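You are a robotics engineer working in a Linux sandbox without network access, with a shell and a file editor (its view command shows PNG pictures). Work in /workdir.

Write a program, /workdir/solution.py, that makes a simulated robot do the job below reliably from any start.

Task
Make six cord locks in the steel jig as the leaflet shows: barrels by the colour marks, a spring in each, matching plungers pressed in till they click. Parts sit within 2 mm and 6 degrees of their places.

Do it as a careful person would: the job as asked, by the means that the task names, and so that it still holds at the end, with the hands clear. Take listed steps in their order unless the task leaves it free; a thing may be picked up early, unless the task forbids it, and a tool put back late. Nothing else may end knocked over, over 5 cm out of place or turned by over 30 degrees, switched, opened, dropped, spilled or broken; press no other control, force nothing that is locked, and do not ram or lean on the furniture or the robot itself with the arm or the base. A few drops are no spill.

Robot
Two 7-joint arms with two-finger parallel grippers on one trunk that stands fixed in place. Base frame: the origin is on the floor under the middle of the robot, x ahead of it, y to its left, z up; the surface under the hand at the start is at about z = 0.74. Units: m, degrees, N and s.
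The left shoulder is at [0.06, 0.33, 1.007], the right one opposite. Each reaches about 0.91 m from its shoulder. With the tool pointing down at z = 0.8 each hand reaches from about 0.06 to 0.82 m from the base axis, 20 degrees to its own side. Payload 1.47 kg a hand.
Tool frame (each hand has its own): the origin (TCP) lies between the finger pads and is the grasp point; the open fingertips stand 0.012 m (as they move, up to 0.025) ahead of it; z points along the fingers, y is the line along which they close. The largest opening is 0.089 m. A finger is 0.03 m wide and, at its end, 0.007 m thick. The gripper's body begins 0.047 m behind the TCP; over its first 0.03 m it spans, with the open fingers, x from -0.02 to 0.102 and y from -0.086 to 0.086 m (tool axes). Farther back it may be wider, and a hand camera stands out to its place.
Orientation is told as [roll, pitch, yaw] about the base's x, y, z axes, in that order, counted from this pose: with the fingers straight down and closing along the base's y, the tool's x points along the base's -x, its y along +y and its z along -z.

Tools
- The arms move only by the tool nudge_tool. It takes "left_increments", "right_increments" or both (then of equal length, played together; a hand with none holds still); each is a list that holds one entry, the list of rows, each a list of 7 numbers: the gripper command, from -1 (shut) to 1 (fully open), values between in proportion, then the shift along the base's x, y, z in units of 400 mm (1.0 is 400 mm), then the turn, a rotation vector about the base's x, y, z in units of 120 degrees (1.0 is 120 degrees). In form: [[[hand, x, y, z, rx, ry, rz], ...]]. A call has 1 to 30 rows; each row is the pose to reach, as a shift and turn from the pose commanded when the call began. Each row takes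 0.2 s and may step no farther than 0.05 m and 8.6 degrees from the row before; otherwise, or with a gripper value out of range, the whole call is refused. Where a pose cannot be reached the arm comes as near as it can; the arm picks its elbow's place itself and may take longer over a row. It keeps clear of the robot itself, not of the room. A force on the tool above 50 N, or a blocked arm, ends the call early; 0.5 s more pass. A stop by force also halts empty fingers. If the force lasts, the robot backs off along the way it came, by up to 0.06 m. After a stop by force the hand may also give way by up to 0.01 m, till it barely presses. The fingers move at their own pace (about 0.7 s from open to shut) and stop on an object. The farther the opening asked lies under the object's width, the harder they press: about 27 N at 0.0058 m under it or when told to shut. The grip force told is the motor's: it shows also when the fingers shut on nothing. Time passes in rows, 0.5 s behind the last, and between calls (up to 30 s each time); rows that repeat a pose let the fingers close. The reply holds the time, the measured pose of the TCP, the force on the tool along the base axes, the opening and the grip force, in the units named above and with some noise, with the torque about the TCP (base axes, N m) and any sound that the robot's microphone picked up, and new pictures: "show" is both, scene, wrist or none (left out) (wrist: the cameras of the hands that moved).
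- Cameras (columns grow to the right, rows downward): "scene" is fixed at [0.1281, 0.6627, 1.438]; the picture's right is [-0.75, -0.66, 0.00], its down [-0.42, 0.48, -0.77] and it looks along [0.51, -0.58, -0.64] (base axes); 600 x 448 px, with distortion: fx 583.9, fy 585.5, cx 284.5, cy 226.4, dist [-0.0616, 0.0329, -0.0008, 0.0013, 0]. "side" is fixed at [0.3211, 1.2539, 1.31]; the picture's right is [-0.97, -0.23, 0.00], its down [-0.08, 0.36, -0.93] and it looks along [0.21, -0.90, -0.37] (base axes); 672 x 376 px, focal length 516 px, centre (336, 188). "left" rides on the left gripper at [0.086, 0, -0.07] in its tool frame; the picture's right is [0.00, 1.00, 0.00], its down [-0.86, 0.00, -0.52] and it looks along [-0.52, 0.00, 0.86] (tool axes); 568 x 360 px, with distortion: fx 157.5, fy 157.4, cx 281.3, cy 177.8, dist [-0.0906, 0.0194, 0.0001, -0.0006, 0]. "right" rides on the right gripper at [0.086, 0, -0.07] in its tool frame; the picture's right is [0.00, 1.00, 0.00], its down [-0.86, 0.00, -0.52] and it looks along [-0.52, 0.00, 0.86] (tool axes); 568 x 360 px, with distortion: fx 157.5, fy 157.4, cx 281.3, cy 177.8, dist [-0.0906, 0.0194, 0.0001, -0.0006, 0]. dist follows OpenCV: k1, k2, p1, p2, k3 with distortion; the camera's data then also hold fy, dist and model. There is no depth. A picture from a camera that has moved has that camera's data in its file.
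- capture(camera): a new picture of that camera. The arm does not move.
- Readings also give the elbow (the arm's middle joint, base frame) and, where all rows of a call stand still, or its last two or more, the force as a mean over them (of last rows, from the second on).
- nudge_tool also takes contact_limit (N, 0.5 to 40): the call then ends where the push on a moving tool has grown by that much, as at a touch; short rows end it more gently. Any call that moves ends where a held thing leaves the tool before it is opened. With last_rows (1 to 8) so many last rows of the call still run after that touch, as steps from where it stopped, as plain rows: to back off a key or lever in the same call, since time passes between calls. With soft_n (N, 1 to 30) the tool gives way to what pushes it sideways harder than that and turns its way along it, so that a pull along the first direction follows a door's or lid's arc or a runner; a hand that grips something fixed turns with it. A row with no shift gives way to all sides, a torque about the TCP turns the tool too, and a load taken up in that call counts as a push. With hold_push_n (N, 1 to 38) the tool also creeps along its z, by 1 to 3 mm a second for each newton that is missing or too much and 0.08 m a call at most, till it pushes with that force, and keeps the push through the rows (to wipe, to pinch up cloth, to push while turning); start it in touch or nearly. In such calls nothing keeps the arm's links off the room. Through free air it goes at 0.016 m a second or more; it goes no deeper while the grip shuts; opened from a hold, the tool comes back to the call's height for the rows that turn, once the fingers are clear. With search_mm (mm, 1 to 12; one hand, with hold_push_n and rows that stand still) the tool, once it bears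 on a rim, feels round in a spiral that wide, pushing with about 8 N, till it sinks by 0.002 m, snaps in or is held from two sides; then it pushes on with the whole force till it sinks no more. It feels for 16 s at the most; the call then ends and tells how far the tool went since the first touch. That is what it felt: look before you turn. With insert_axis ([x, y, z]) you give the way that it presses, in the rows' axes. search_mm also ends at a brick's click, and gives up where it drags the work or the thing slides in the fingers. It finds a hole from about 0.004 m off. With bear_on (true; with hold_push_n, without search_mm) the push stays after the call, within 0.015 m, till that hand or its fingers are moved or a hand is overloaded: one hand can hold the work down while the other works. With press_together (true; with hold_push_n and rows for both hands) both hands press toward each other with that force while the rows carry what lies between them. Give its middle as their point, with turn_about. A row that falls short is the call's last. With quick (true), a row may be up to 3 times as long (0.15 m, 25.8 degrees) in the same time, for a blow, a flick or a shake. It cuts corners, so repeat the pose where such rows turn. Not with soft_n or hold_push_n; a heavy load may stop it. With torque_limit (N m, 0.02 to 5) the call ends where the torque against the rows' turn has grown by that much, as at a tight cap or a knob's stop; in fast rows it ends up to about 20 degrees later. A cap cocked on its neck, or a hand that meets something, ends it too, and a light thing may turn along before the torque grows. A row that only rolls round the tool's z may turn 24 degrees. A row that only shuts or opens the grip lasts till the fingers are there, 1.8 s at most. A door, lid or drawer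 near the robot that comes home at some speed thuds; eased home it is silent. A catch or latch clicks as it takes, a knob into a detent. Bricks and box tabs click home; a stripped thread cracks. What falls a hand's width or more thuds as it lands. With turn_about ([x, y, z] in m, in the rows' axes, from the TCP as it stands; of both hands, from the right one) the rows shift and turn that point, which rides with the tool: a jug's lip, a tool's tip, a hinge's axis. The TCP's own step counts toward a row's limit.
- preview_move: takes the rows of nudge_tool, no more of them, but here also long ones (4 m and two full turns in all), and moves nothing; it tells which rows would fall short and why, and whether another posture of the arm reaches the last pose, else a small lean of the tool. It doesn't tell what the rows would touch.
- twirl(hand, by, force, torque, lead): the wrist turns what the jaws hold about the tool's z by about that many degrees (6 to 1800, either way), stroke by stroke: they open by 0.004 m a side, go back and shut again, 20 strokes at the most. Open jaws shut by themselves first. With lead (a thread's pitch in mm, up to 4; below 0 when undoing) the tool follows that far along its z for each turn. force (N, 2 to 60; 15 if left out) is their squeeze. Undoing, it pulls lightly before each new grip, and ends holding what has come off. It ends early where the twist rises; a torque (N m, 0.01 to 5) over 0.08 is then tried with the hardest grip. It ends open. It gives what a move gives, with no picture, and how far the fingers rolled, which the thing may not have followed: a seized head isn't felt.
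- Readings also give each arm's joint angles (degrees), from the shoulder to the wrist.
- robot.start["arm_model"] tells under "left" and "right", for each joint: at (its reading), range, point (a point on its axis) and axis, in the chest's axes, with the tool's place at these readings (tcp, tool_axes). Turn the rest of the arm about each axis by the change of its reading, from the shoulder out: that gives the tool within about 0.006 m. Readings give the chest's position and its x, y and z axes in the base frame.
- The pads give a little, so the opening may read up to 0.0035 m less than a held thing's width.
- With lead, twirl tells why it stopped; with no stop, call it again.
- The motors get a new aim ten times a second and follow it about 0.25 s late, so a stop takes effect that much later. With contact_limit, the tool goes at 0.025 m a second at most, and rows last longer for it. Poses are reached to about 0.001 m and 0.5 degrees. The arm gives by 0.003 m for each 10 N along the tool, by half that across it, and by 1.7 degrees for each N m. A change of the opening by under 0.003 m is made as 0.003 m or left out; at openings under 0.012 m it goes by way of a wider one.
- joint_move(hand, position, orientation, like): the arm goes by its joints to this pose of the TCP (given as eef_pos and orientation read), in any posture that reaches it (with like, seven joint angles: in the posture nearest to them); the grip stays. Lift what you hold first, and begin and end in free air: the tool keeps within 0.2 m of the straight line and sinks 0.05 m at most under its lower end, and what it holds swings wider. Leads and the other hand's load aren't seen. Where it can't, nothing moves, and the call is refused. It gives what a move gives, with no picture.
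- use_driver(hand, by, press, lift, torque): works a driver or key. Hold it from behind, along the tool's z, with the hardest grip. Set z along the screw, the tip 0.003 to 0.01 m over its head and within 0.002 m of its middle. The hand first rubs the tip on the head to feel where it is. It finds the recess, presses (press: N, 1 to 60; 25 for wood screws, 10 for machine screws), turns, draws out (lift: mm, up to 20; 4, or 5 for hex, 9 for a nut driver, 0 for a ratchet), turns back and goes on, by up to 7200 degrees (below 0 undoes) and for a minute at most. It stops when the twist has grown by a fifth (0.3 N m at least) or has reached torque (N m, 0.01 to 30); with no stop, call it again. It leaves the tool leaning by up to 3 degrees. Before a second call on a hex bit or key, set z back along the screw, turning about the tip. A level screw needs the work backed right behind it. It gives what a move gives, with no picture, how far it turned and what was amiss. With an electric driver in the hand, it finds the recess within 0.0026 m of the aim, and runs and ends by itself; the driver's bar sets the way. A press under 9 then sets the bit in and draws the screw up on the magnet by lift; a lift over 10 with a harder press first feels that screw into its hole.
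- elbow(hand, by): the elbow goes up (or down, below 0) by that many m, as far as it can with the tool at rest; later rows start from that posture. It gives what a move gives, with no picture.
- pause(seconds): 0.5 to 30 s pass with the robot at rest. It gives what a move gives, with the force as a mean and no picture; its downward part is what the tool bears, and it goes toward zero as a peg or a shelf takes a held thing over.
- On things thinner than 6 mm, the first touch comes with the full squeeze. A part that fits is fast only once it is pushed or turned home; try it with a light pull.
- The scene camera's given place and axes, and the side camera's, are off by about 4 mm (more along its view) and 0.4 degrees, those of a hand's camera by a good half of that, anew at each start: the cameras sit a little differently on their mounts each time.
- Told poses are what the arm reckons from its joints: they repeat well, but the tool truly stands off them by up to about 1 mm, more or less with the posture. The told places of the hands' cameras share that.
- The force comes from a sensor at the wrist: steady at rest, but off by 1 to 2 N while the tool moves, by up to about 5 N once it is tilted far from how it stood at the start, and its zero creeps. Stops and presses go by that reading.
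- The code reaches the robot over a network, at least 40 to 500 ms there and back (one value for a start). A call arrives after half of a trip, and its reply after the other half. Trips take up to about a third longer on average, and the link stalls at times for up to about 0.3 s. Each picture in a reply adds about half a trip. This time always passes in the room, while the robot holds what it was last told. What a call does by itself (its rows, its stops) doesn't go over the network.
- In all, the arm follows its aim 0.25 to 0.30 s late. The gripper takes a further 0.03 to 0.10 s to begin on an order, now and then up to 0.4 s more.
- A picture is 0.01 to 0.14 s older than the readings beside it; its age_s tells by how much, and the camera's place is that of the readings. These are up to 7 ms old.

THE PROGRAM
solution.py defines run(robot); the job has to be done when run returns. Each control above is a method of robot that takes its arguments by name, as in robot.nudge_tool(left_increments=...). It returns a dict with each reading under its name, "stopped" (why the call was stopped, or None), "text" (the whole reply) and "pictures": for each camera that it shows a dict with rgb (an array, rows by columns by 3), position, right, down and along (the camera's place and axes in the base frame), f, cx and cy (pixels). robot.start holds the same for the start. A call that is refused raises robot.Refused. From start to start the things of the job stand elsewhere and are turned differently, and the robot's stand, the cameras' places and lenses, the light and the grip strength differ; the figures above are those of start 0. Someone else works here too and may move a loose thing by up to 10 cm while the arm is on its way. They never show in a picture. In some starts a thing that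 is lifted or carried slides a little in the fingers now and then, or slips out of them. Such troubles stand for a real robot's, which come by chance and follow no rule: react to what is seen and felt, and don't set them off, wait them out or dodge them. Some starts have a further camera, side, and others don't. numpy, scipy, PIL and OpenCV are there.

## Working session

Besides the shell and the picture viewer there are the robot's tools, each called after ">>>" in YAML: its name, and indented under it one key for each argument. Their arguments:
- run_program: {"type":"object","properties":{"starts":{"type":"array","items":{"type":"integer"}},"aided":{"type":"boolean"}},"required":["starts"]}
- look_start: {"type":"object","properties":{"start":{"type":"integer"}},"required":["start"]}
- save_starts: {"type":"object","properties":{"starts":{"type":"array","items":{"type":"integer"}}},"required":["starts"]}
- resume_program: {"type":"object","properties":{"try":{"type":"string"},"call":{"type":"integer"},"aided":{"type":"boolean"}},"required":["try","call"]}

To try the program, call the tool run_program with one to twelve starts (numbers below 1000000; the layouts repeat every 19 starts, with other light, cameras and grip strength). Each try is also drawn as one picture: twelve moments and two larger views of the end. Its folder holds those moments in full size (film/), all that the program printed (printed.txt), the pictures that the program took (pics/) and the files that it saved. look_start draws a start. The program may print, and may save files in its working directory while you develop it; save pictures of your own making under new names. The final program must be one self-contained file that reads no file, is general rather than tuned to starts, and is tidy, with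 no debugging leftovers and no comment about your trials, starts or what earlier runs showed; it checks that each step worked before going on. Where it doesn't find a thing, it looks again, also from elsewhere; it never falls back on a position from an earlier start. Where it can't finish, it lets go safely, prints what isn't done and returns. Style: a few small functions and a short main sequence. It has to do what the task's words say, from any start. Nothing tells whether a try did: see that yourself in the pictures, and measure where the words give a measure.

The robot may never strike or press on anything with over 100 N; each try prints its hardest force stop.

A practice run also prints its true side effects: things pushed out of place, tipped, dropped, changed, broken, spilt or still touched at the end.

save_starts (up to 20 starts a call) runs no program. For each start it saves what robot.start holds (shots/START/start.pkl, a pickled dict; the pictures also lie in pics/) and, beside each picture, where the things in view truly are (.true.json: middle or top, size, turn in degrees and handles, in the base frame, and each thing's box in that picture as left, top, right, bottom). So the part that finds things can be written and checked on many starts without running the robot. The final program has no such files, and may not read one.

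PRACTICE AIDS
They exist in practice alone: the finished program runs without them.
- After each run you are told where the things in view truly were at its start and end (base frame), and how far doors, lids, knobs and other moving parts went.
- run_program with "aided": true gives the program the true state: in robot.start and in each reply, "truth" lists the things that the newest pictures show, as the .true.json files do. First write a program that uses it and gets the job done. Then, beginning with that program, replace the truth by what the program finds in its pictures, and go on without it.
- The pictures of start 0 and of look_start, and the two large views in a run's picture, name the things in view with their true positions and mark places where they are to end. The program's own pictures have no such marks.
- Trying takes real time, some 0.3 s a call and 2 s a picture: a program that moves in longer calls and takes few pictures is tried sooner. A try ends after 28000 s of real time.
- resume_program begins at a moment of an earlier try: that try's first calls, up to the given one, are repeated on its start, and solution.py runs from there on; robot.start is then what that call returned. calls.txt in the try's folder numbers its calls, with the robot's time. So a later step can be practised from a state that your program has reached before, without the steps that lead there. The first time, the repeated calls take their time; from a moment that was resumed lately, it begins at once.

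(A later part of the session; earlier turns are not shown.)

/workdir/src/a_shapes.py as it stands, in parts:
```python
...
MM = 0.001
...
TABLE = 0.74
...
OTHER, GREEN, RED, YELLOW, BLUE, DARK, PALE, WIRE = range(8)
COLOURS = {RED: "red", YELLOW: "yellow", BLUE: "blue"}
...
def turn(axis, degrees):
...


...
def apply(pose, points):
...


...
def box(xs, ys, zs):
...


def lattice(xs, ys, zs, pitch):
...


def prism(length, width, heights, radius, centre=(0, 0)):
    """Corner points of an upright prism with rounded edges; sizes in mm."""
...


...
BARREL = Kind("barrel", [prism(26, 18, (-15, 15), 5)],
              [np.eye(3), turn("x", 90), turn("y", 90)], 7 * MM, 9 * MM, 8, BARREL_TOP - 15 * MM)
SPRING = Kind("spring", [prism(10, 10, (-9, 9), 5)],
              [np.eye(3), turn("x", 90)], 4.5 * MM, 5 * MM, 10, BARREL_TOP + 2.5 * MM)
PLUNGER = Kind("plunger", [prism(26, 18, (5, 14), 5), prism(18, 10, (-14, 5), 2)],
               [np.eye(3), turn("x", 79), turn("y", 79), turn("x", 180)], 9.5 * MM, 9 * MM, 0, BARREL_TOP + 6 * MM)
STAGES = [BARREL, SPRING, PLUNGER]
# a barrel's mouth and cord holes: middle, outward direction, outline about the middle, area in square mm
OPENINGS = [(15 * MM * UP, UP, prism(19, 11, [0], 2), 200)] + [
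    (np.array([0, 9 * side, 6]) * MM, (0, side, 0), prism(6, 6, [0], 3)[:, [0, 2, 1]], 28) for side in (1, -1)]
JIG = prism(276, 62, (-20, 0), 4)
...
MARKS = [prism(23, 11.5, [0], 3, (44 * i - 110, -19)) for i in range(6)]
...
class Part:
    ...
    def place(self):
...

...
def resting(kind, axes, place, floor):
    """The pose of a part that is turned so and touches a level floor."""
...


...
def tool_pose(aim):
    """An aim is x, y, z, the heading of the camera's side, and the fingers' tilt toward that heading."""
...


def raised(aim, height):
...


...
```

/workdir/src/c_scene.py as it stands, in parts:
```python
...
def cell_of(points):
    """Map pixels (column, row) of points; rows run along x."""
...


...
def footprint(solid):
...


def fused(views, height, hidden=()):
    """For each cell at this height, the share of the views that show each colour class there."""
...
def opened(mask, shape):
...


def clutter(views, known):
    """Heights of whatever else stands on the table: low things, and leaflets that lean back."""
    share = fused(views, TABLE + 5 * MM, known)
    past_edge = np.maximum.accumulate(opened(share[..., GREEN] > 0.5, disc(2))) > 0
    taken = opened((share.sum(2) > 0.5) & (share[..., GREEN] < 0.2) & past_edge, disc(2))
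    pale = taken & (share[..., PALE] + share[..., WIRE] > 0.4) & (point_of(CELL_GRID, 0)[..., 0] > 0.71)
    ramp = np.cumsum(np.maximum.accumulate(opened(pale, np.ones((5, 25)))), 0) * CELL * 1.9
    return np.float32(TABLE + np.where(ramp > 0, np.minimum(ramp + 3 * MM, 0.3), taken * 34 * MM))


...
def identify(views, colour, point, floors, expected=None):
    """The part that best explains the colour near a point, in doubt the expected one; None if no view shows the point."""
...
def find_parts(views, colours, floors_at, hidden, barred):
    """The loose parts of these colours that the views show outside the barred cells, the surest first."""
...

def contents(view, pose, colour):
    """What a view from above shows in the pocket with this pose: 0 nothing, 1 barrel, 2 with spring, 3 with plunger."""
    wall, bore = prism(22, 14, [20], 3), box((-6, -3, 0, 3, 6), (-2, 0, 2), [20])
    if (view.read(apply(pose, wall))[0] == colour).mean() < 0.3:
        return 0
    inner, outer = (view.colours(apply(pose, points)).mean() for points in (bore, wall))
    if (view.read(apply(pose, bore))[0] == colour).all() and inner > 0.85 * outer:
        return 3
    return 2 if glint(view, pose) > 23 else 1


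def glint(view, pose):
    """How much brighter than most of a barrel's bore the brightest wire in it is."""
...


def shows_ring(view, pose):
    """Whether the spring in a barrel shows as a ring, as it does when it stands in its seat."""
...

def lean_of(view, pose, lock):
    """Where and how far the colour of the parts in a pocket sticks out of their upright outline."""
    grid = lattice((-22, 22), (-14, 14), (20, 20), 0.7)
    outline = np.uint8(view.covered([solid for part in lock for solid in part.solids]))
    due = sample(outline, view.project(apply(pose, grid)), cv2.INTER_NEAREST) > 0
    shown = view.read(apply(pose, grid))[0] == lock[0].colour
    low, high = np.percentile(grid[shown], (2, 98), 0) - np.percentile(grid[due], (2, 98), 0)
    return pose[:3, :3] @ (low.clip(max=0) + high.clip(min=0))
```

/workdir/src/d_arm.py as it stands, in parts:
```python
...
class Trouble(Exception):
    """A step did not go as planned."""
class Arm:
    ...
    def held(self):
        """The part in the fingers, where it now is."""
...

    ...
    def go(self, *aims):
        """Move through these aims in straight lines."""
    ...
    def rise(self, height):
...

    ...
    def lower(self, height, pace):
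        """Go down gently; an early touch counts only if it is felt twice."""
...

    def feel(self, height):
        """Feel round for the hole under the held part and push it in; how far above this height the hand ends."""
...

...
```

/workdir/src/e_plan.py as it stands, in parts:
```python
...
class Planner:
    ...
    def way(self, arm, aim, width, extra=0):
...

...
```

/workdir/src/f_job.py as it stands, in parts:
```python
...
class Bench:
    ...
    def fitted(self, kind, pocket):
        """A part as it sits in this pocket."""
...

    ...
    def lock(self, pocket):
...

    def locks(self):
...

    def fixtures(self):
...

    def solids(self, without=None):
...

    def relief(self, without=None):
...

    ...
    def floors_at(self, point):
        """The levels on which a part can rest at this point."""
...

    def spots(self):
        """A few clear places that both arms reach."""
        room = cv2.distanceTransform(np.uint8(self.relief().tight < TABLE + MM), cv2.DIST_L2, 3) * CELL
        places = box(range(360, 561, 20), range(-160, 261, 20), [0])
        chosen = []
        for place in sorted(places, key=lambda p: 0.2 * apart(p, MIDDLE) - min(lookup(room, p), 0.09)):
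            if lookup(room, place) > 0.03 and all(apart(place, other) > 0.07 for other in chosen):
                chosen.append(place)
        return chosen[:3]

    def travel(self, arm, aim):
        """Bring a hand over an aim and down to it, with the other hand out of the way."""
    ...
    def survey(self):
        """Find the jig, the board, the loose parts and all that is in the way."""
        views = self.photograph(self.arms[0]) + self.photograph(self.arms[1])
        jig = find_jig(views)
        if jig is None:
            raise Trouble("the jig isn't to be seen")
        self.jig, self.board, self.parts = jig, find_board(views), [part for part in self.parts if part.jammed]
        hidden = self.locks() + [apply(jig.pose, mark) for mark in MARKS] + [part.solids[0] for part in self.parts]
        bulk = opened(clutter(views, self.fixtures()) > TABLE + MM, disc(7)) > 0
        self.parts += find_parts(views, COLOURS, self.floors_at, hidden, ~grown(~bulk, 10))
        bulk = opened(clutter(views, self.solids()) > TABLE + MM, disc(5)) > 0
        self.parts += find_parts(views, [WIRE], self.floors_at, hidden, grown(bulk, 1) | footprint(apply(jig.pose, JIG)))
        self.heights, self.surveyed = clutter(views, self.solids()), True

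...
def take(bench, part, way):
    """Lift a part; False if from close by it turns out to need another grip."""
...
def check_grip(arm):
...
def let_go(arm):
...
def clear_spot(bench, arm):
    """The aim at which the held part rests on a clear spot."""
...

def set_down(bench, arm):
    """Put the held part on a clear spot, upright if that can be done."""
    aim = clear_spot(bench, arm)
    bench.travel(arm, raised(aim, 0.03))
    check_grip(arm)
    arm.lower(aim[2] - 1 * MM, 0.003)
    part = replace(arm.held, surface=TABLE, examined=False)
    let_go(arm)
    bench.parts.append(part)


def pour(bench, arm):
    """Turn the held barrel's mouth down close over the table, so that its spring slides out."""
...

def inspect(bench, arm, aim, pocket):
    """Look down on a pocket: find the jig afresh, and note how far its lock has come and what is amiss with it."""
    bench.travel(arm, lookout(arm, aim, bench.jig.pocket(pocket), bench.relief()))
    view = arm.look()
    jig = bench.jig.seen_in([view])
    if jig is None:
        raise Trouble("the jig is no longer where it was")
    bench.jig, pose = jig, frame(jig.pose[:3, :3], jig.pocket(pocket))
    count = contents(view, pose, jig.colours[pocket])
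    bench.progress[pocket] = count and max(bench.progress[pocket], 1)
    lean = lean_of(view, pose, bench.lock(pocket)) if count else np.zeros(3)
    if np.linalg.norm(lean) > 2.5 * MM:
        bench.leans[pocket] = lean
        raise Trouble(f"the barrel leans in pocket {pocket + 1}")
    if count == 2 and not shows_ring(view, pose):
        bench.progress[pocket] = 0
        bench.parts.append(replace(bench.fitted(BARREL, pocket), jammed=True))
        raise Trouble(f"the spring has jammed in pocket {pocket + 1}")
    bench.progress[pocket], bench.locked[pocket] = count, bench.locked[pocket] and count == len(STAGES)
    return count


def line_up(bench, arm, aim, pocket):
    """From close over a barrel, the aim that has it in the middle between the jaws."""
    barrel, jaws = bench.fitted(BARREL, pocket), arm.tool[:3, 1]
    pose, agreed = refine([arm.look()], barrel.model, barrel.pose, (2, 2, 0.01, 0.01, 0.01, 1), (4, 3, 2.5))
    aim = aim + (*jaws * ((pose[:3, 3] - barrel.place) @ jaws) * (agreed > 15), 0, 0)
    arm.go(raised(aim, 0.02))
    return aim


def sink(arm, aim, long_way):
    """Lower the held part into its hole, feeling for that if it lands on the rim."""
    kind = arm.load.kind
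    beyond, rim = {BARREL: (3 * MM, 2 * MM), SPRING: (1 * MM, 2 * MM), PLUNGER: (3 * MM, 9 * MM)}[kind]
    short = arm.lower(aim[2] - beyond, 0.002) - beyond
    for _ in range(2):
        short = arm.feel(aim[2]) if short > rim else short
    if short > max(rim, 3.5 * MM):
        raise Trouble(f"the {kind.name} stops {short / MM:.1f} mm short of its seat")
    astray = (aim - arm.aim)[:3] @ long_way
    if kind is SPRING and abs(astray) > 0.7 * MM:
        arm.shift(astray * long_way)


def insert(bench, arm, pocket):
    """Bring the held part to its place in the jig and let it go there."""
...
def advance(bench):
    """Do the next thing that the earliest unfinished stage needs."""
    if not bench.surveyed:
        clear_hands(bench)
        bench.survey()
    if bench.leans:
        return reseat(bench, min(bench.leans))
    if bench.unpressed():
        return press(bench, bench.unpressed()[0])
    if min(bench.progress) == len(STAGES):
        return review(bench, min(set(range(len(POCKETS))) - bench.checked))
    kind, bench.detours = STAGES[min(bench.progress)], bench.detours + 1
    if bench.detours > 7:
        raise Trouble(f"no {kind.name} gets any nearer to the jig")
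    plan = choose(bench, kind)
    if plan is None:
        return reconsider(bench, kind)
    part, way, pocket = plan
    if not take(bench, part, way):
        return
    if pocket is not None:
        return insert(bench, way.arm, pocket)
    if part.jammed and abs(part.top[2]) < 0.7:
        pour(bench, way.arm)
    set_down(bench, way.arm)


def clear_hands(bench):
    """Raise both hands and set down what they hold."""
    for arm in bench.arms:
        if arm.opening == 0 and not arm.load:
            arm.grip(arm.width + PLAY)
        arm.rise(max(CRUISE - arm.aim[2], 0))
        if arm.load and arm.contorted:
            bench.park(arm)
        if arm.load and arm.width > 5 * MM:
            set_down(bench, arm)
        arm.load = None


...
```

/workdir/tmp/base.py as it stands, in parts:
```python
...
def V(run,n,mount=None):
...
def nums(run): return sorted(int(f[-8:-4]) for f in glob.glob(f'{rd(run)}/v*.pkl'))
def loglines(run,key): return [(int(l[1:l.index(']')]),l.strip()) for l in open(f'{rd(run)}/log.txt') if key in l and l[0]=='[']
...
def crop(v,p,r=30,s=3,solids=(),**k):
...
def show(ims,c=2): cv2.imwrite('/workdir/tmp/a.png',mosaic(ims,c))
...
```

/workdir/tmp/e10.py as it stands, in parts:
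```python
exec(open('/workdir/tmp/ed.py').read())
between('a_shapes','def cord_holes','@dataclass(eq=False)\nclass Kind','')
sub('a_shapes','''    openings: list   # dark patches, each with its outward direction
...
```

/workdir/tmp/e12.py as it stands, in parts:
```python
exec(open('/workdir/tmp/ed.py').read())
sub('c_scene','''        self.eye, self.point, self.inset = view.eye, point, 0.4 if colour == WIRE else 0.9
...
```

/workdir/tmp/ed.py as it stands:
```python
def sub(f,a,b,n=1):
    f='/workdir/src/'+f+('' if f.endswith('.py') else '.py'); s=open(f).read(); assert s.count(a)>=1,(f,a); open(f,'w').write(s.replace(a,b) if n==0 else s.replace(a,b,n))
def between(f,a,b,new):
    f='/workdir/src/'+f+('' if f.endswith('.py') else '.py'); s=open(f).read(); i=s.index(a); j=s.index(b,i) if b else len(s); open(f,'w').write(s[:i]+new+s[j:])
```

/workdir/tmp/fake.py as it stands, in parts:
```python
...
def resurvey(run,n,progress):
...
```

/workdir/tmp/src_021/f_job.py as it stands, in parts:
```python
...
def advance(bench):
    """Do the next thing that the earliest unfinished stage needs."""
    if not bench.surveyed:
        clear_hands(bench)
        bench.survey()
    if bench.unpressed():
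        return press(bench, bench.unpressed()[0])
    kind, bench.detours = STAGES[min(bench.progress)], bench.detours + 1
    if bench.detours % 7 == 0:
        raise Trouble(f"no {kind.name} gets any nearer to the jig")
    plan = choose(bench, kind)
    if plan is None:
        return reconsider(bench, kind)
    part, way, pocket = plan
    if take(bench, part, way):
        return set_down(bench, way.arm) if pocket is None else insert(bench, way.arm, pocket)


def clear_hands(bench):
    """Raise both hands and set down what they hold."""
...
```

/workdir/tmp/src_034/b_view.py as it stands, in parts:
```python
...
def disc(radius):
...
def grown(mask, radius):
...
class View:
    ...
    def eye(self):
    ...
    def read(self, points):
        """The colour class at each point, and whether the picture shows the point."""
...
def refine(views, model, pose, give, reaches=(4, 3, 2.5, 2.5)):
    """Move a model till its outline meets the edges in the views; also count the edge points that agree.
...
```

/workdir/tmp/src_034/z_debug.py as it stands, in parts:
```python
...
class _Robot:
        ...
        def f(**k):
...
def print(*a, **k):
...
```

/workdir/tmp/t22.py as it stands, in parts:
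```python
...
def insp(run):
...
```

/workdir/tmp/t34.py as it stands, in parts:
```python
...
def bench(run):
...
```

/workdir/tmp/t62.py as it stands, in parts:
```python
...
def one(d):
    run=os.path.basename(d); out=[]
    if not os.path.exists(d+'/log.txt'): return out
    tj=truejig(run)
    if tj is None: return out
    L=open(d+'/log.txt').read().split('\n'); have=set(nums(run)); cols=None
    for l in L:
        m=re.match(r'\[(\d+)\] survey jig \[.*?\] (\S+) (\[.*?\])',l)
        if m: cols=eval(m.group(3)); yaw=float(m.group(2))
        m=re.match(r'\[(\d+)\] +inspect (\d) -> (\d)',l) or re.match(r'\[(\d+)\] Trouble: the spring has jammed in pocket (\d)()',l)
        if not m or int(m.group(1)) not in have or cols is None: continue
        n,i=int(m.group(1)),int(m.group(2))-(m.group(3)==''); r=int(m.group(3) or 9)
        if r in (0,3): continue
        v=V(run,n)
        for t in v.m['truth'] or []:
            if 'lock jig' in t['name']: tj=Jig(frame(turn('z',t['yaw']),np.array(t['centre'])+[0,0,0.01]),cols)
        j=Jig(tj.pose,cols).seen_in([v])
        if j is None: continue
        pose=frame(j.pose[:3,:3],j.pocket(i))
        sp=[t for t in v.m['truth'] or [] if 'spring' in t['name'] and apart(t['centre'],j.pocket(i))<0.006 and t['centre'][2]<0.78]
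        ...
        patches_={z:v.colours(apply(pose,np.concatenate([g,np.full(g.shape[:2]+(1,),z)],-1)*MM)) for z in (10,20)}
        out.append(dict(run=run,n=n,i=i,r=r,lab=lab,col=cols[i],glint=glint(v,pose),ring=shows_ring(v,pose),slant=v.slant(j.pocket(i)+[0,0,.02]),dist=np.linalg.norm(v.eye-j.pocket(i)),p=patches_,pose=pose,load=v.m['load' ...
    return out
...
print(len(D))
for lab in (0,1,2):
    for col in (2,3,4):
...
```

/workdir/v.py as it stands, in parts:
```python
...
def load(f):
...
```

View /workdir/tmp/a.png

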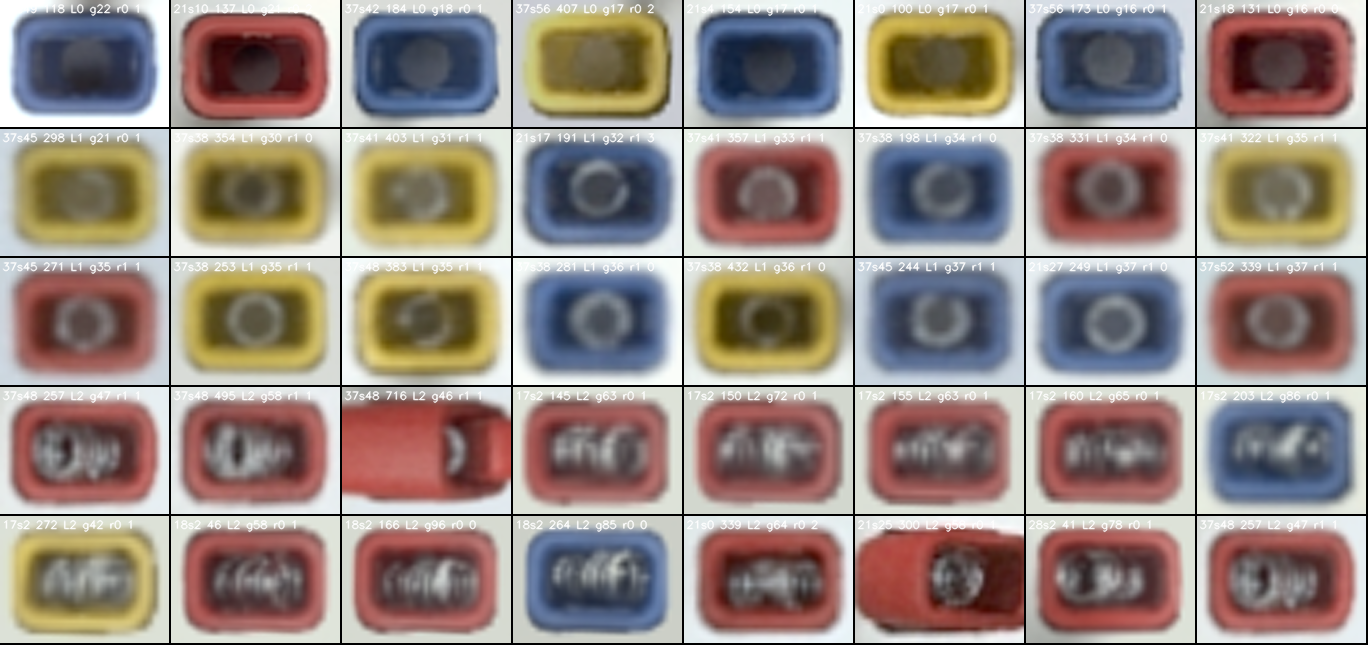

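```bash
cd /workdir; cat > tmp/t64.py <<'E'
exec(open('/workdir/tmp/base.py').read())
D=[d for d in pickle.load(open('tmp/insp.pkl','rb')) if (d['run'],d['n']) not in (('037_start48',716),('021_start25',300))]
X,Y=np.meshgrid(np.arange(-16,16.1,.5),np.arange(-12,12.1,.5))
def feats(d):
    p=d['p'][10]; lo=p.min(-1); hi=p.max(-1); f={}
    wall=d['p'][20][(abs(abs(Y)-7.2)<.6)&(abs(X)<8)].max(-1).mean()
    bore=(abs(X)<=7)&(abs(Y)<=3)
    f['glint']=d['glint']; f['glint/wall']=d['glint']/wall*150
    big=(abs(X)<=8.5)&(abs(Y)<=4.5)
    f['p97-p10']=np.percentile(lo[big],97)-np.percentile(lo[big],10)
    f['p90-p10']=np.percentile(lo[big],90)-np.percentile(lo[big],10)
    best=None
    for cx in np.arange(-2.5,2.6,.5):
        for cy in np.arange(-2,2.1,.5):
            R=np.hypot(X-cx,Y-cy); ring=lo[abs(R-4.3)<.5].mean(); ins=lo[R<2.2].mean(); out=lo[(abs(R-7)<.6)&(abs(Y)<4)].mean()
            v=(ring-max(ins,out),ring-ins,ring-out,2*ring-ins-out)
            if best is None or v[0]>best[0]: best=v
    f['ringmin'],f['ring-in'],f['ring-out'],f['ring2']=best
    f['g+ring']=d['glint']+2*best[0]; f['g+ring1']=d['glint']+best[0]
    for lev in (0.25,0.35,0.5):
        prof=lo[abs(Y[:,0])<=4][:,abs(X[0])<=10].max(0); prof=(prof-prof.min())/np.ptp(prof)
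        f[f'ext{lev}']=np.ptp(X[0][abs(X[0])<=10][prof>lev])
    sat=(lo+8)/(hi+8)
    for lev in (0.3,0.4,0.5):
        prof=sat[abs(Y[:,0])<=3.5][:,abs(X[0])<=11].mean(0); prof=(prof-prof.min())/np.ptp(prof)
        f[f'sext{lev}']=(prof>lev).sum()*.5
    for name,m in (('lo',lo),('sat',sat)):
        sel=(abs(X)<=9.5)&(abs(Y)<=5); w=(m[sel]-np.percentile(m[sel],25)).clip(0); w=w/w.sum()
        sx=np.sqrt(w@(X[sel]-w@X[sel])**2); sy=np.sqrt(w@(Y[sel]-w@Y[sel])**2); f['sx'+name]=sx; f['sx/sy'+name]=sx/sy
    return f
F=[feats(d) for d in D]; lab=np.array([d['lab'] for d in D])
for k in F[0]:
    v=np.array([f[k] for f in F]); s=[np.sort(v[lab==l]) for l in range(3)]
    print(f'{k:11s}','E',s[0][[0,len(s[0])//2]],s[0][-3:],' S',s[1][:3],s[1][[len(s[1])//2]],s[1][-3:],' J',s[2][:3],s[2][[len(s[2])//2,-1]])
E
python3 tmp/t64.py
```

```text
glint       E [2.99 8.63] [17.76 20.81 22.31]  S [20.52 30.11 31.03] [60.87] [112.44 140.43 142.71]  J [41.92 42.7  46.84] [ 64.1  120.23]
glint/wall  E [3.29 8.45] [20.44 21.37 25.27]  S [18.71 25.83 27.14] [61.48] [131.7  144.11 152.84]  J [34.66 35.38 46.84] [ 69.73 120.96]
p97-p10     E [16.86 37.62] [54.97 56.9  57.32]  S [46.16 47.87 48.86] [89.1] [131.06 132.21 157.68]  J [61.55 71.16 77.42] [106.11 170.29]
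p90-p10     E [13.72 36.18] [53.19 54.74 55.68]  S [36.02 36.42 36.5 ] [70.7] [102.2  105.5  116.23]  J [41.01 56.12 59.75] [ 78.47 127.46]
ringmin     E [-11.76  -4.37] [11.64 12.51 14.85]  S [ 6.04 11.78 14.9 ] [44.29] [75.17 80.52 81.89]  J [-15.34 -12.14  -8.64] [ 3.65 31.39]
ring-in     E [-11.76  -4.37] [11.64 13.13 14.85]  S [ 6.04 11.78 14.9 ] [44.29] [75.17 80.52 81.89]  J [-15.34 -12.14  -8.64] [ 6.15 31.39]
ring-out    E [-2.17 14.81] [43.1  43.63 45.1 ]  S [28.55 30.35 31.82] [66.95] [ 95.72 101.49 104.4 ]  J [-0.95  1.65  2.56] [12.08 39.96]
ring2       E [-8.28 16.6 ] [35.99 36.97 38.61]  S [37.86 46.93 49.71] [111.5] [174.97 176.31 176.65]  J [-2.44 -2.3   1.18] [15.3  64.44]
g+ring      E [-14.35  -1.74] [38.83 41.42 45.83]  S [32.6  54.6  63.27] [150.7] [276.21 287.99 293.04]  J [30.16 32.84 40.07] [ 76.33 123.06]
g+ring1     E [-2.83  3.5 ] [26.58 30.57 33.32]  S [26.56 42.81 46.69] [105.8] [194.33 214.21 217.88]  J [37.38 41.43 45.49] [ 71.75 116.91]
ext0.25     E [14.5 20. ] [20. 20. 20.]  S [9.5 9.5 9.5] [15.5] [20. 20. 20.]  J [12.5 14.  14.5] [17.5 20. ]
ext0.35     E [14. 20.] [20. 20. 20.]  S [3. 6. 7.] [10.5] [20. 20. 20.]  J [12.  12.5 12.5] [16.  18.5]
ext0.5      E [ 8.5 15. ] [20. 20. 20.]  S [2. 3. 4.] [10.] [15.5 15.5 15.5]  J [6.  6.5 6.5] [12.5 16.5]
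sext0.3     E [10.  12.5] [18. 20. 21.]  S [10.  10.5 10.5] [12.5] [18. 19. 20.]  J [13.5 14.5 16. ] [18.5 20.5]
sext0.4     E [ 8.5 10.5] [16.5 17.  17.5]  S [ 8.5  9.5 10. ] [11.5] [15.5 16.  17. ]  J [13. 14. 15.] [18. 20.]
sext0.5     E [ 7.5 10. ] [13.5 15.  17. ]  S [5.5 6.5 6.5] [11.] [14. 14. 14.]  J [12.  13.5 14. ] [17.5 19. ]
sxlo        E [3.1 3.7] [5.28 5.31 5.6 ]  S [3.2  3.26 3.29] [3.7] [4.63 4.64 4.74]  J [3.36 3.38 3.62] [4.44 5.48]
sx/sylo     E [1.12 1.36] [2.09 2.1  2.21]  S [1.06 1.08 1.08] [1.27] [1.63 1.65 1.68]  J [1.33 1.4  1.52] [2.27 3.22]
sxsat       E [2.85 3.24] [3.83 4.04 4.53]  S [2.87 3.08 3.09] [3.38] [3.91 4.23 4.24]  J [3.64 3.78 3.83] [4.55 4.93]
sx/sysat    E [1.05 1.27] [1.61 1.65 1.74]  S [0.99 1.09 1.1 ] [1.25] [1.49 1.53 1.55]  J [1.44 1.46 1.49] [2.2  2.58]
```

```bash
cd /workdir; cat >> tmp/t64.py <<'E'
print('---')
for d,f in zip(D,F):
    if (d['lab']==2 and (f['sx/sylo']<2.0 or f['ringmin']/f['glint']>0.2)) or (d['lab']==1 and (f['sx/sylo']>1.55 or f['ringmin']/f['glint']<0.45)): print(d['run'],d['n'],d['lab'],'el %.2f sat %.2f ring/g %.2f glint %.0f'%(f['sx/sylo'],f['sx/sysat'],f['ringmin']/f['glint'],f['glint']))
E
python3 tmp/t64.py | sed -n '/---/,$p'
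```

```text
---
017_start2 155 2 el 2.57 sat 2.33 ring/g 0.22 glint 63
017_start2 178 1 el 1.23 sat 1.23 ring/g 0.38 glint 48
017_start2 282 2 el 2.27 sat 2.29 ring/g 0.21 glint 61
021_start0 253 2 el 1.95 sat 2.02 ring/g 0.19 glint 56
021_start0 330 2 el 1.40 sat 1.65 ring/g -0.25 glint 61
021_start0 417 2 el 1.84 sat 2.01 ring/g 0.08 glint 69
021_start0 484 2 el 1.73 sat 2.10 ring/g 0.21 glint 48
021_start10 233 1 el 1.57 sat 1.41 ring/g 0.42 glint 72
021_start18 353 1 el 1.08 sat 0.99 ring/g 0.39 glint 76
021_start22 436 1 el 1.29 sat 1.20 ring/g 0.45 glint 71
021_start26 187 1 el 1.62 sat 1.55 ring/g 0.76 glint 56
021_start26 231 1 el 1.65 sat 1.53 ring/g 0.56 glint 63
021_start26 257 1 el 1.45 sat 1.27 ring/g 0.39 glint 100
026_start2 92 1 el 1.63 sat 1.29 ring/g 0.59 glint 58
026_start2 208 2 el 1.90 sat 1.78 ring/g -0.02 glint 64
027_start2 41 2 el 1.52 sat 1.57 ring/g -0.11 glint 78
034_start2 41 2 el 1.72 sat 1.81 ring/g 0.24 glint 82
036_start2 41 2 el 1.33 sat 1.46 ring/g -0.03 glint 120
036_start2 248 2 el 2.43 sat 2.22 ring/g 0.22 glint 86
036_start2 671 1 el 1.35 sat 1.39 ring/g 0.42 glint 52
037_start41 403 1 el 1.17 sat 1.28 ring/g 0.38 glint 31
037_start45 298 1 el 1.21 sat 1.25 ring/g 0.29 glint 21
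037_start48 142 2 el 2.00 sat 1.83 ring/g 0.00 glint 76
037_start48 257 2 el 1.97 sat 1.82 ring/g 0.26 glint 47
037_start48 495 2 el 1.63 sat 1.69 ring/g 0.54 glint 58
037_start49 209 1 el 1.61 sat 1.29 ring/g 0.57 glint 71
037_start49 245 1 el 1.27 sat 1.20 ring/g 0.30 glint 50
037_start56 181 1 el 1.68 sat 1.41 ring/g 0.67 glint 70
037_start56 199 2 el 1.73 sat 1.63 ring/g -0.01 glint 75
```

```bash
cd /workdir; cat > tmp/t65.py <<'E'
exec(open('/workdir/tmp/base.py').read())
D=[d for d in pickle.load(open('tmp/insp.pkl','rb')) if (d['run'],d['n']) not in (('037_start48',716),('021_start25',300))]
X,Y=np.meshgrid(np.arange(-16,16.1,.5),np.arange(-12,12.1,.5))
def feats(d):
    p=d['p'][10]; lo=p.min(-1); hi=p.max(-1); f={}
    w=np.median(d['p'][20][(abs(abs(Y)-7.2)<.6)&(abs(X)<8)],0); ratio=w.min()/w.max()
    g=(lo-hi*ratio)/(1-ratio); d['g']=g
    sel=(abs(X)<=9.5)&(abs(Y)<=5.5)
    pk=np.percentile(g[sel],97); f['peak']=pk; f['p85']=np.percentile(g[sel],85); f['peak-med']=pk-np.median(g[(abs(X)<=7)&(abs(Y)<=3)])
    for fr in (0.25,0.35,0.5):
        wt=(g[sel]-fr*pk).clip(0); wt/=wt.sum(); sx=np.sqrt(wt@(X[sel]-wt@X[sel])**2); sy=np.sqrt(wt@(Y[sel]-wt@Y[sel])**2); f[f'el{fr}']=sx/sy
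        m=g[sel]>fr*pk; f[f'len{fr}']=np.ptp(np.percentile(X[sel][m],(2,98))); f[f'elm{fr}']=X[sel][m].std()/Y[sel][m].std()
    best=None
    for cx in np.arange(-2.5,2.6,.5):
        for cy in np.arange(-2,2.1,.5):
            R=np.hypot(X-cx,Y-cy); ring=g[abs(R-4.3)<.5].mean(); ins=g[R<2.2].mean(); o=(abs(R-7.3)<.8)&(abs(Y-cy)<3); out=max(g[o&(X>cx)].mean(),g[o&(X<cx)].mean())
            v=(ring-out,ring-ins,ring,out)
            if best is None or v[0]>best[0]: best=v
    f['ring-lobe/pk']=best[0]/pk; f['ring-in']=best[1]; f['ring']=best[2]; f['lobe/ring']=best[3]/best[2]
    return f
F=[feats(d) for d in D]; lab=np.array([d['lab'] for d in D])
for k in F[0]:
    v=np.array([f[k] for f in F]); s=[np.sort(v[lab==l]) for l in range(3)]
    print(f'{k:11s}','E',s[0][[0,len(s[0])//2]],s[0][-3:],' S',s[1][:3],s[1][[len(s[1])//2]],s[1][-3:],' J',s[2][:4],s[2][[len(s[2])//2,-1]])
E
python3 tmp/t65.py
```

```text
peak        E [ 9.2  35.09] [52.72 52.8  53.59]  S [33.72 38.37 42.64] [90.51] [130.91 134.64 143.72]  J [72.19 82.45 94.67 99.77] [121.48 172.56]
p85         E [-1.19 30.71] [49.58 50.09 50.99]  S [10.47 20.13 23.99] [57.34] [85.05 85.16 89.  ]  J [43.4  57.33 60.56 62.03] [ 82.18 112.01]
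peak-med    E [4.17 9.95] [20.37 21.68 26.47]  S [18.02 23.93 25.65] [57.41] [102.38 104.53 111.67]  J [35.28 37.53 38.73 40.11] [ 54.68 100.84]
el0.25      E [0.52 1.06] [1.86 1.92 2.13]  S [0.53 0.64 0.68] [1.09] [1.57 1.84 1.89]  J [1.21 1.3  1.53 1.54] [2.42 3.48]
len0.25     E [5.5 9. ] [19. 19. 19.]  S [7.5  8.96 9.  ] [10.09] [15.5 15.5 18. ]  J [11.6 13.  13.5 13.5] [16.5 18. ]
elm0.25     E [0.57 1.05] [1.74 1.84 1.87]  S [0.74 0.78 0.83] [1.05] [1.42 1.44 1.44]  J [1.34 1.41 1.48 1.49] [2.19 2.7 ]
el0.35      E [0.51 1.06] [1.92 2.03 2.23]  S [0.48 0.58 0.62] [1.11] [1.71 2.01 2.02]  J [1.05 1.29 1.54 1.57] [2.43 3.97]
len0.35     E [5.   8.84] [18.63 18.67 19.  ]  S [5.5  6.54 7.  ] [10.] [15.   15.29 15.29]  J [11.5 12.  12.  12.5] [16.  17.5]
elm0.35     E [0.56 1.05] [1.77 1.79 1.99]  S [0.56 0.6  0.68] [1.06] [1.4  1.71 1.77]  J [1.27 1.31 1.51 1.53] [2.32 3.06]
el0.5       E [0.48 1.06] [2.08 2.26 2.4 ]  S [0.44 0.5  0.52] [1.14] [2.07 2.1  2.13]  J [0.8  1.3  1.37 1.52] [2.48 4.55]
len0.5      E [5.  8.5] [14.43 17.5  19.  ]  S [4. 6. 6.] [9.88] [10.9 11.  15. ]  J [ 7.61 10.32 11.5  11.5 ] [15.   16.79]
elm0.5      E [0.53 1.04] [1.85 1.98 2.13]  S [0.47 0.55 0.63] [1.08] [1.78 1.81 2.03]  J [0.91 1.28 1.57 1.64] [2.42 3.94]
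ring-lobe/pk E [0.48 0.91] [1.69 1.7  2.15]  S [0.53 0.58 0.63] [0.86] [1.07 1.08 1.11]  J [-0.08 -0.03 -0.01 -0.  ] [0.15 0.38]
ring-in     E [-20.35 -11.42] [-4.87 -2.7   0.36]  S [3.74 5.09 6.13] [43.54] [78.53 80.23 83.37]  J [-58.73 -52.24 -41.88 -40.09] [-13.98  13.56]
ring        E [-5.58 20.99] [38.89 39.57 40.98]  S [16.89 19.96 26.59] [72.31] [106.22 107.62 111.49]  J [30.82 31.83 33.33 36.12] [49.9  95.69]
lobe/ring   E [-16.37  -0.5 ] [ 27.73  72.45 169.78]  S [-0.8  -0.7  -0.53] [-0.07] [0.2  0.21 0.22]  J [0.18 0.23 0.35 0.36] [0.64 1.2 ]
```

```bash
cd /workdir; cp -r src tmp/src_037; python3 - <<'E'
exec(open('tmp/ed.py').read())
between('c_scene','def contents(','def lean_of(','''def contents(view, pose, colour, expected):
    """What a view from above shows in the pocket with this pose, in doubt what is expected there."""
    wall, bore = prism(22, 14, [20], 3), box((-6, -3, 0, 3, 6), (-2, 0, 2), [20])
    if (view.read(apply(pose, wall))[0] == colour).mean() < 0.3:
        return EMPTY
    inner, outer = (view.colours(apply(pose, points)) for points in (bore, wall))
    if (view.read(apply(pose, bore))[0] == colour).all() and inner.mean() > 0.85 * outer.mean():
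        return WITH_PLUNGER
    peak, inside, ring, beside = wire_in(view, pose, np.median(outer, 0))
    if peak > 55 and ring - beside < 0.46 * peak:
        return JAMMED
    return WITH_SPRING if ring - inside > (-1 if expected >= WITH_SPRING else 5) else WITH_BARREL


def wire_in(view, pose, paint):
    """The grey that wire adds to a bore's paint: at its peak, and inside, on and beside the best ring.

    A seated spring shows as a ring, a jammed one as a streak, and the empty seat as a dull disc.
    """
    def grey(points):
        colours = view.colours(apply(pose, points))
        return (colours.min(-1) * paint.max() - colours.max(-1) * paint.min()) / (np.ptp(paint) + 1)

    circle = np.array([turn("z", angle)[:, 0] for angle in range(-15, 345, 15)]) * MM
    middles = lattice((-2.5, 2.5), (-2, 2), (10, 10), 0.5)[::2, None]
    inside, ring, outside = (grey(middles + radius * circle) for radius in (1.5, 4.3, 7.3))
    inside, ring, beside = inside.mean(1), ring.mean(1), np.maximum(outside[:, :3].mean(1), outside[:, 12:15].mean(1))
    best = (ring - beside).argmax()
    return np.percentile(grey(lattice((-9.5, 9.5), (-5.5, 5.5), (10, 10), 0.5)), 97), inside[best], ring[best], beside[best]


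''')
sub('a_shapes','STAGES = [BARREL, SPRING, PLUNGER]\n','STAGES = [BARREL, SPRING, PLUNGER]\nEMPTY, WITH_BARREL, WITH_SPRING, WITH_PLUNGER, JAMMED = range(5)   # what a pocket holds\n')
s=open('tmp/t62.py').read()
s=s.replace("glint=glint(v,pose),ring=shows_ring(v,pose),","w=wire_in(v,pose,np.median(v.colours(apply(pose,prism(22,14,[20],3))),0)),c=[contents(v,pose,cols[i],e) for e in (1,2)],")
s=s[:s.index('for lab in')]+'''
D=[d for d in D if (d['run'],d['n']) not in (('037_start48',716),('021_start25',300))]
for lab in (0,1,2):
    W=np.array([d['w'] for d in D if d['lab']==lab])
    for name,v in (('peak',W[:,0]),('ring-in',W[:,2]-W[:,1]),('ring-beside/pk',(W[:,2]-W[:,3])/W[:,0])):
        v=np.sort(v); print(lab,name,v[:5],v[len(v)//2].round(2),v[-5:])
for d in D:
    if d['c']!=[[1,2,4][d['lab']]]*2: print(d['run'],d['n'],d['lab'],d['c'],np.round(d['w']))
'''
open('tmp/t66.py','w').write(s.replace('insp.pkl','insp2.pkl'))
E
python3 tmp/t66.py
```

```text
575
0 peak [ 8.08 10.93 11.59 13.53 14.28] 34.65 [48.13 48.34 49.12 49.12 49.72]
0 ring-in [-19.93 -19.76 -18.69 -18.62 -18.41] -10.27 [-3.43 -3.06 -3.02 -3.   -2.82]
0 ring-beside/pk [0.52 0.56 0.57 0.58 0.58] 0.96 [1.54 1.55 1.58 1.71 1.89]
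1 peak [34.12 39.16 40.02 44.94 54.13] 89.19 [121.37 122.92 130.1  131.2  144.18]
1 ring-in [ 5.51  6.58  7.12 12.14 13.95] 47.71 [78.58 83.8  84.25 84.46 89.09]
1 ring-beside/pk [0.6  0.66 0.66 0.68 0.68] 0.94 [1.11 1.14 1.16 1.17 1.17]
2 peak [ 71.23  83.92  95.02  96.1  102.53] 119.06 [142.9  145.72 148.86 157.78 166.14]
2 ring-in [-60.02 -59.34 -56.38 -52.17 -49.4 ] -17.12 [ 3.38  7.74  9.79 13.65 19.73]
2 ring-beside/pk [-0.04 -0.01  0.01  0.05  0.07] 0.17 [0.31 0.32 0.32 0.33 0.34]
```

```bash
cd /workdir; cat > tmp/t67.py <<'E'
exec(open('/workdir/tmp/base.py').read())
import os,collections
H=collections.Counter()
for d in sorted(glob.glob('/workdir/runs/0*')):
    run=os.path.basename(d)
    if int(run[:3])<12 or not os.path.exists(d+'/log.txt'): continue
    L=[l for l in open(d+'/log.txt').read().split('\n') if ' go ' not in l]
    for k,l in enumerate(L):
        m=re.match(r'\[(\d+)\] +in hand TRUE (.*) d=(\[.*\]) yaw=(\S+) tilt=(\S+) w (\S+)',l)
        if m and k+1<len(L) and 'line_up' in L[k+1]:
            dd=np.array(eval(m.group(3))); nxt=[x for x in L[k+2:k+7] if 'lower' in x or 'feel' in x or 'Trouble' in x]
            sh=[re.search(r'short=(\S+)',x).group(1) if 'short=' in x else x[6:60] for x in nxt]
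            kind='p' if 'plunger' in m.group(2) else 's'
            if kind=='p' and sh and sh[0][0].isdigit(): H[round(float(sh[0])-3)]+=1
            if 2.2<np.linalg.norm(dd)<20 or (sh and sh[0][0].isdigit() and float(sh[0])>(5.5 if kind=='p' else 2)): print(run,m.group(1),kind,dd,'tilt',m.group(5),'w',m.group(6),sh)
print(sorted(H.items()))
E
python3 tmp/t67.py
```

```text
025_start2 99 s [ 0.3  0.9 -2.1] tilt 0 w 9.5 ['0.0', '0.0']
036_start2 673 p [ 38.8 -21.4 -22.9] tilt 0 w 18.0 ['7.3', '7.3', 'Trouble: the plunger stops 4.3 mm short of its seat', '5.2', '5.2']
037_start41 275 p [ 2.2 -0.7 -0.5] tilt 0 w 18.0 ['1.9', '19.9']
037_start41 300 p [-87.5   7.8 -23.4] tilt 0 w 18.0 ['8.1', '2.0', '20.2']
037_start48 497 p [0.7 0.3 0.6] tilt 0 w 18.1 ['8.9', '8.1', 'Trouble: the barrel leans in pocket 1']
037_start56 482 p [ 1.  -0.3 -2.6] tilt 0 w 18.0 ['5.2', '5.2', '20.7']
[(-1, 49), (0, 1), (1, 2), (2, 1), (4, 1), (5, 1), (6, 1)]
```

```bash
cd /workdir; cat > tmp/t68.py <<'E'
exec(open('/workdir/tmp/base.py').read())
import os,collections
out=[]
for d in sorted(glob.glob('/workdir/runs/0*')):
    run=os.path.basename(d)
    if int(run[:3]) not in (21,35,36,37) or not os.path.exists(d+'/log.txt'): continue
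    L=[l for l in open(d+'/log.txt').read().split('\n') if ' go ' not in l]; have=nums(run)
    for k,l in enumerate(L):
        m=re.match(r'\[(\d+)\] +line_up',l)
        if not m: continue
        n=max(x for x in have if x<=int(m.group(1))); v=V(run,n)
        if not v.m['load']: continue
        name,col,pose=v.m['load']
        if name!='plunger': continue
        sh=[float(re.search(r'short=(\S+)',x).group(1)) for x in L[k+1:k+4] if 'lower f=4' in x or 'feel' in x]
        part=Part(PLUNGER,col,v.m['tool']@pose,-np.inf)
        p2,ag=refine([v],part.model,part.pose,(0.7,0.7,4,1,1,0.3),(6,4,3,2.5))
        ch=(p2[:3,3]-part.place)*1000
        out.append((run,n,sh,ch,ag,np.degrees(np.arccos(p2[2,2])),crop(v,part.place,34,2.5,part.solids+[apply(p2,PLUNGER.solids[0])],txt=f'{run[1:3]}s{run[9:]} {n} {sh[:2]}')))
pickle.dump(out,open('tmp/pl.pkl','wb'))
print(len(out),collections.Counter(round(o[2][0]-3) for o in out if o[2]))
for o in out:
    if not o[2] or o[2][0]>4.5 or abs(o[3][2])>2 or o[4]<20: print(o[0],o[1],o[2],o[3],o[4],round(o[5],1))
print('norm',np.percentile([o[3][2] for o in out if o[2] and o[2][0]<4],(1,10,50,90,99)))
show([o[6] for o in out if not o[2] or o[2][0]>4.5][:24],8)
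E
python3 tmp/t68.py
```

```text
56 Counter({-1: 49, 1: 2, 4: 1, 5: 1, 0: 1, 6: 1, 2: 1})
036_start2 627 [1.7] [0.14 0.21 0.07] 9 0.4
036_start2 650 [2.0] [-0.05 -0.12  0.01] 1 0.1
036_start2 673 [7.3, 7.3] [-0.3   0.21  7.22] 3 0.2
036_start2 715 [1.9] [ 0.07 -0.07  0.17] 12 0.3
036_start2 848 [2.0] [0.12 0.06 1.26] 11 0.1
037_start38 283 [2.2] [ 0.12  0.03 -2.47] 26 0.1
037_start38 308 [2.3] [ 0.18 -0.27 -1.82] 18 0.6
037_start38 333 [2.2] [ 0.28  0.14 -4.17] 17 0.3
037_start38 356 [2.1] [ 0.04 -0.38 -2.06] 18 0.1
037_start38 434 [2.1] [ 0.05 -0.08 -0.31] 13 0.3
037_start41 252 [2.0] [ 0.12 -0.28 -0.34] 8 0.1
037_start41 275 [1.9] [ 0.38 -0.09 -5.12] 12 0.0
037_start41 300 [8.1, 2.0] [ 0.14 -0.08 -1.99] 14 0.3
037_start41 324 [2.3] [ 0.31 -0.02  2.39] 8 0.1
037_start41 359 [2.3] [ 0.09 -0.02  0.91] 9 0.2
037_start41 405 [2.1] [-0.01 -0.34 -0.75] 10 0.1
037_start44 269 [2.0] [ 0.05 -0.18 -2.47] 11 0.2
037_start44 294 [2.1] [0.16 0.43 0.17] 19 0.3
037_start44 387 [1.9] [ 0.06 -0.08  0.48] 13 0.1
037_start44 412 [2.4] [-0.23  0.02  1.13] 15 0.3
037_start45 273 [2.9] [ 0.04  0.19 -0.51] 18 0.2
037_start48 408 [2.2] [ 0.04 -0.   -0.91] 3 0.2
037_start48 449 [2.1] [ 0.06 -0.23  0.54] 10 0.1
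037_start48 497 [8.9, 8.1] [ 0.08 -0.11 -0.33] 9 0.4
037_start48 743 [2.4] [0.02 0.43 1.17] 1 0.3
037_start48 783 [1.7] [0.13 0.01 0.01] 12 0.4
037_start49 317 [4.0] [ 0.14  0.35 -0.75] 10 0.2
037_start49 371 [2.1] [0.16 0.08 0.03] 8 0.4
037_start49 428 [2.2] [0.08 0.27 0.37] 12 0.4
037_start49 474 [2.4] [ 0.07  0.25 -1.23] 13 0.2
037_start51 289 [2.2] [-0.05 -0.28  0.45] 14 0.3
037_start51 312 [1.8] [-0.1   0.16 -0.89] 18 0.1
037_start51 335 [1.9] [0.04 0.12 1.56] 6 0.3
037_start51 416 [2.3] [ 0.08 -0.    0.49] 12 0.4
037_start52 266 [1.8] [-0.07  0.04  1.87] 10 0.1
037_start52 289 [1.9] [-0.12  0.01  1.41] 12 0.3
037_start52 382 [2.2] [0.25 0.05 1.1 ] 10 0.2
037_start52 422 [2.3] [-0.03 -0.07  0.97] 9 0.4
037_start56 459 [2.1] [ 0.26  0.59 -0.24] 12 0.4
037_start56 482 [5.2, 5.2] [ 0.14 -0.07 -1.95] 5 0.1
037_start56 531 [2.4] [ 0.19  0.27 -0.41] 7 0.2
037_start56 570 [3.7] [ 0.14  0.25 -0.8 ] 4 0.5
037_start56 621 [2.4] [ 0.03 -0.02  0.11] 5 0.1
037_start56 661 [2.3] [ 0.11 -0.   -0.08] 12 0.5
norm [-4.64 -1.82  0.01  1.26  2.13]
```

View /workdir/tmp/a.png

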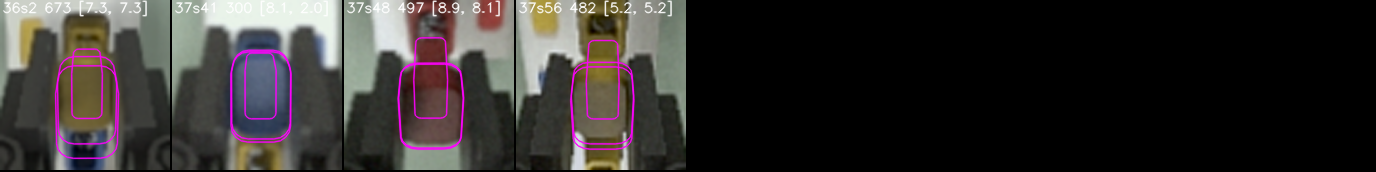

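```bash
cd /workdir; python3 - <<'E'
exec(open('tmp/ed.py').read())
sub('c_scene','peak > 55 and','peak > 60 and')
sub('c_scene','(-1 if expected >= WITH_SPRING else 5)','(0 if expected >= WITH_SPRING else 3)')
between('f_job','    count = contents(view','def line_up(','''    count = contents(view, pose, jig.colours[pocket], bench.progress[pocket])
    bench.progress[pocket] = count and max(bench.progress[pocket], WITH_BARREL)
    lean = lean_of(view, pose, bench.lock(pocket)) if count else np.zeros(3)
    if np.linalg.norm(lean) > 2.5 * MM:
        bench.leans[pocket] = lean
        raise Trouble(f"the barrel leans in pocket {pocket + 1}")
    if count == JAMMED:
        bench.progress[pocket] = EMPTY
        bench.parts.append(replace(bench.fitted(BARREL, pocket), jammed=True))
        raise Trouble(f"the spring has jammed in pocket {pocket + 1}")
    bench.progress[pocket], bench.locked[pocket] = count, bench.locked[pocket] and count == WITH_PLUNGER
    return count


''')
sub('f_job','''    beyond, rim = {BARREL: (3 * MM, 2 * MM), SPRING: (1 * MM, 2 * MM), PLUNGER: (3 * MM, 9 * MM)}[kind]
''','''    beyond = 1 * MM if kind is SPRING else 3 * MM
''')
sub('f_job','''        short = arm.feel(aim[2]) if short > rim else short
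    if short > max(rim, 3.5 * MM):''','''        short = arm.feel(aim[2]) if short > 2 * MM and kind is not PLUNGER else short
    if short > 3.5 * MM:''')
between('f_job','def set_down(','def inspect(','''def pour(bench, arm, aim):
    """Turn the held barrel's mouth down close over the table, so that its spring slides out."""
    bench.travel(arm, np.append(aim[:4], arm.tilt))
    arm.go(aim)
    arm.rise(0.015)
    bench.parts.append(Part(SPRING, WIRE, resting(SPRING, np.eye(3), arm.held.place, TABLE)))
    arm.load.jammed = bench.surveyed = False


def set_down(bench, arm):
    """Put the held part on a clear spot, upright if that can be done."""
    aim = clear_spot(bench, arm)
    if arm.load.jammed and tool_pose(aim)[2, :3] @ arm.load.top > 0.7:
        pour(bench, arm, raised(aim, 0.015))
        aim = clear_spot(bench, arm)
    bench.travel(arm, raised(aim, 0.03))
    check_grip(arm)
    arm.lower(aim[2] - 1 * MM, 0.003)
    part = replace(arm.held, surface=TABLE, examined=False)
    let_go(arm)
    bench.parts.append(part)


''')
between('f_job','    if not take(bench, part, way):','def clear_hands(','''    if take(bench, part, way):
        set_down(bench, way.arm) if pocket is None else insert(bench, way.arm, pocket)


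''')
# table edge
sub('c_scene','''    return np.float32(TABLE + np.where(ramp > 0, np.minimum(ramp + 3 * MM, 0.3), taken * 34 * MM))
''','''    return np.float32(TABLE + np.select([ramp > 0, taken, ~past_edge], [np.minimum(ramp + 3 * MM, 0.3), 34 * MM, -0.1]))


def bulk(heights, radius):
    """The cells that lie off the table, or in things so wide that a disc of this many cells fits them."""
    return opened(abs(heights - TABLE) > MM, disc(radius)) > 0
''')
between('f_job','        bulk = opened(clutter(views, self.fixtures())','        self.heights, self.surveyed','''        barred = ~grown(~bulk(clutter(views, self.fixtures()), 7), 10)
        self.parts += find_parts(views, COLOURS, self.floors_at, hidden, barred)
        barred = grown(bulk(clutter(views, self.solids()), 5), 1) | footprint(apply(jig.pose, JIG))
        self.parts += find_parts(views, [WIRE], self.floors_at, hidden, barred)
''')
sub('f_job','np.uint8(self.relief().tight < TABLE + MM)','np.uint8(abs(self.relief().tight - TABLE) < MM)')
E
cat > tmp/t69.py <<'E'
exec(open('/workdir/tmp/fake.py').read())
run='037_start42'; p=np.array([0.668,-0.175,0.763])
for n,_ in loglines(run,'survey jig')[3:9]:
    t=time.time(); b,vs=resurvey(run,n,[2,2,2,2,2,1]); t=time.time()-t
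    hidden=b.locks()+[apply(b.jig.pose,m) for m in MARKS]
    ar=[]
    for hid in (hidden,hidden+[s for q in b.parts if q.kind is not SPRING for s in q.solids]):
      for h in (16,6,28):
        sh=fused(vs,TABLE+h*MM,hid)[...,WIRE]; c=cell_of(p).astype(int); ar.append(int((sh[c[1]-7:c[1]+8,c[0]-7:c[0]+8]>0.5).sum()*4))
    r=identify(vs,WIRE,p,b.floors_at(p))
    print(n,round(t,1),[(np.round(q.place[:2]*1000).tolist(),round(q.quality,2)) for q in b.parts if q.kind is SPRING],ar,r.place*1000,r.upright,round(r.quality,2))
E
python3 tmp/t69.py
```

```text
Traceback (most recent call last):
  File "/workdir/tmp/t69.py", line 4, in <module>
    t=time.time(); b,vs=resurvey(run,n,[2,2,2,2,2,1]); t=time.time()-t
                        ~~~~~~~~^^^^^^^^^^^^^^^^^^^^^
  File "<string>", line 6, in resurvey
  File "/workdir/src/f_job.py", line 104, in survey
    barred = ~grown(~bulk(clutter(views, self.fixtures()), 7), 10)
                          ~~~~~~~^^^^^^^^^^^^^^^^^^^^^^^^
  File "/workdir/src/c_scene.py", line 108, in clutter
    return np.float32(TABLE + np.select([ramp > 0, taken, ~past_edge], [np.minimum(ramp + 3 * MM, 0.3), 34 * MM, -0.1]))
                              ~~~~~~~~~^^^^^^^^^^^^^^^^^^^^^^^^^^^^^^^^^^^^^^^^^^^^^^^^^^^^^^^^^^^^^^^^^^^^^^^^^^^^^^^^
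TypeError: invalid entry 1 in condlist: should be boolean ndarray
```

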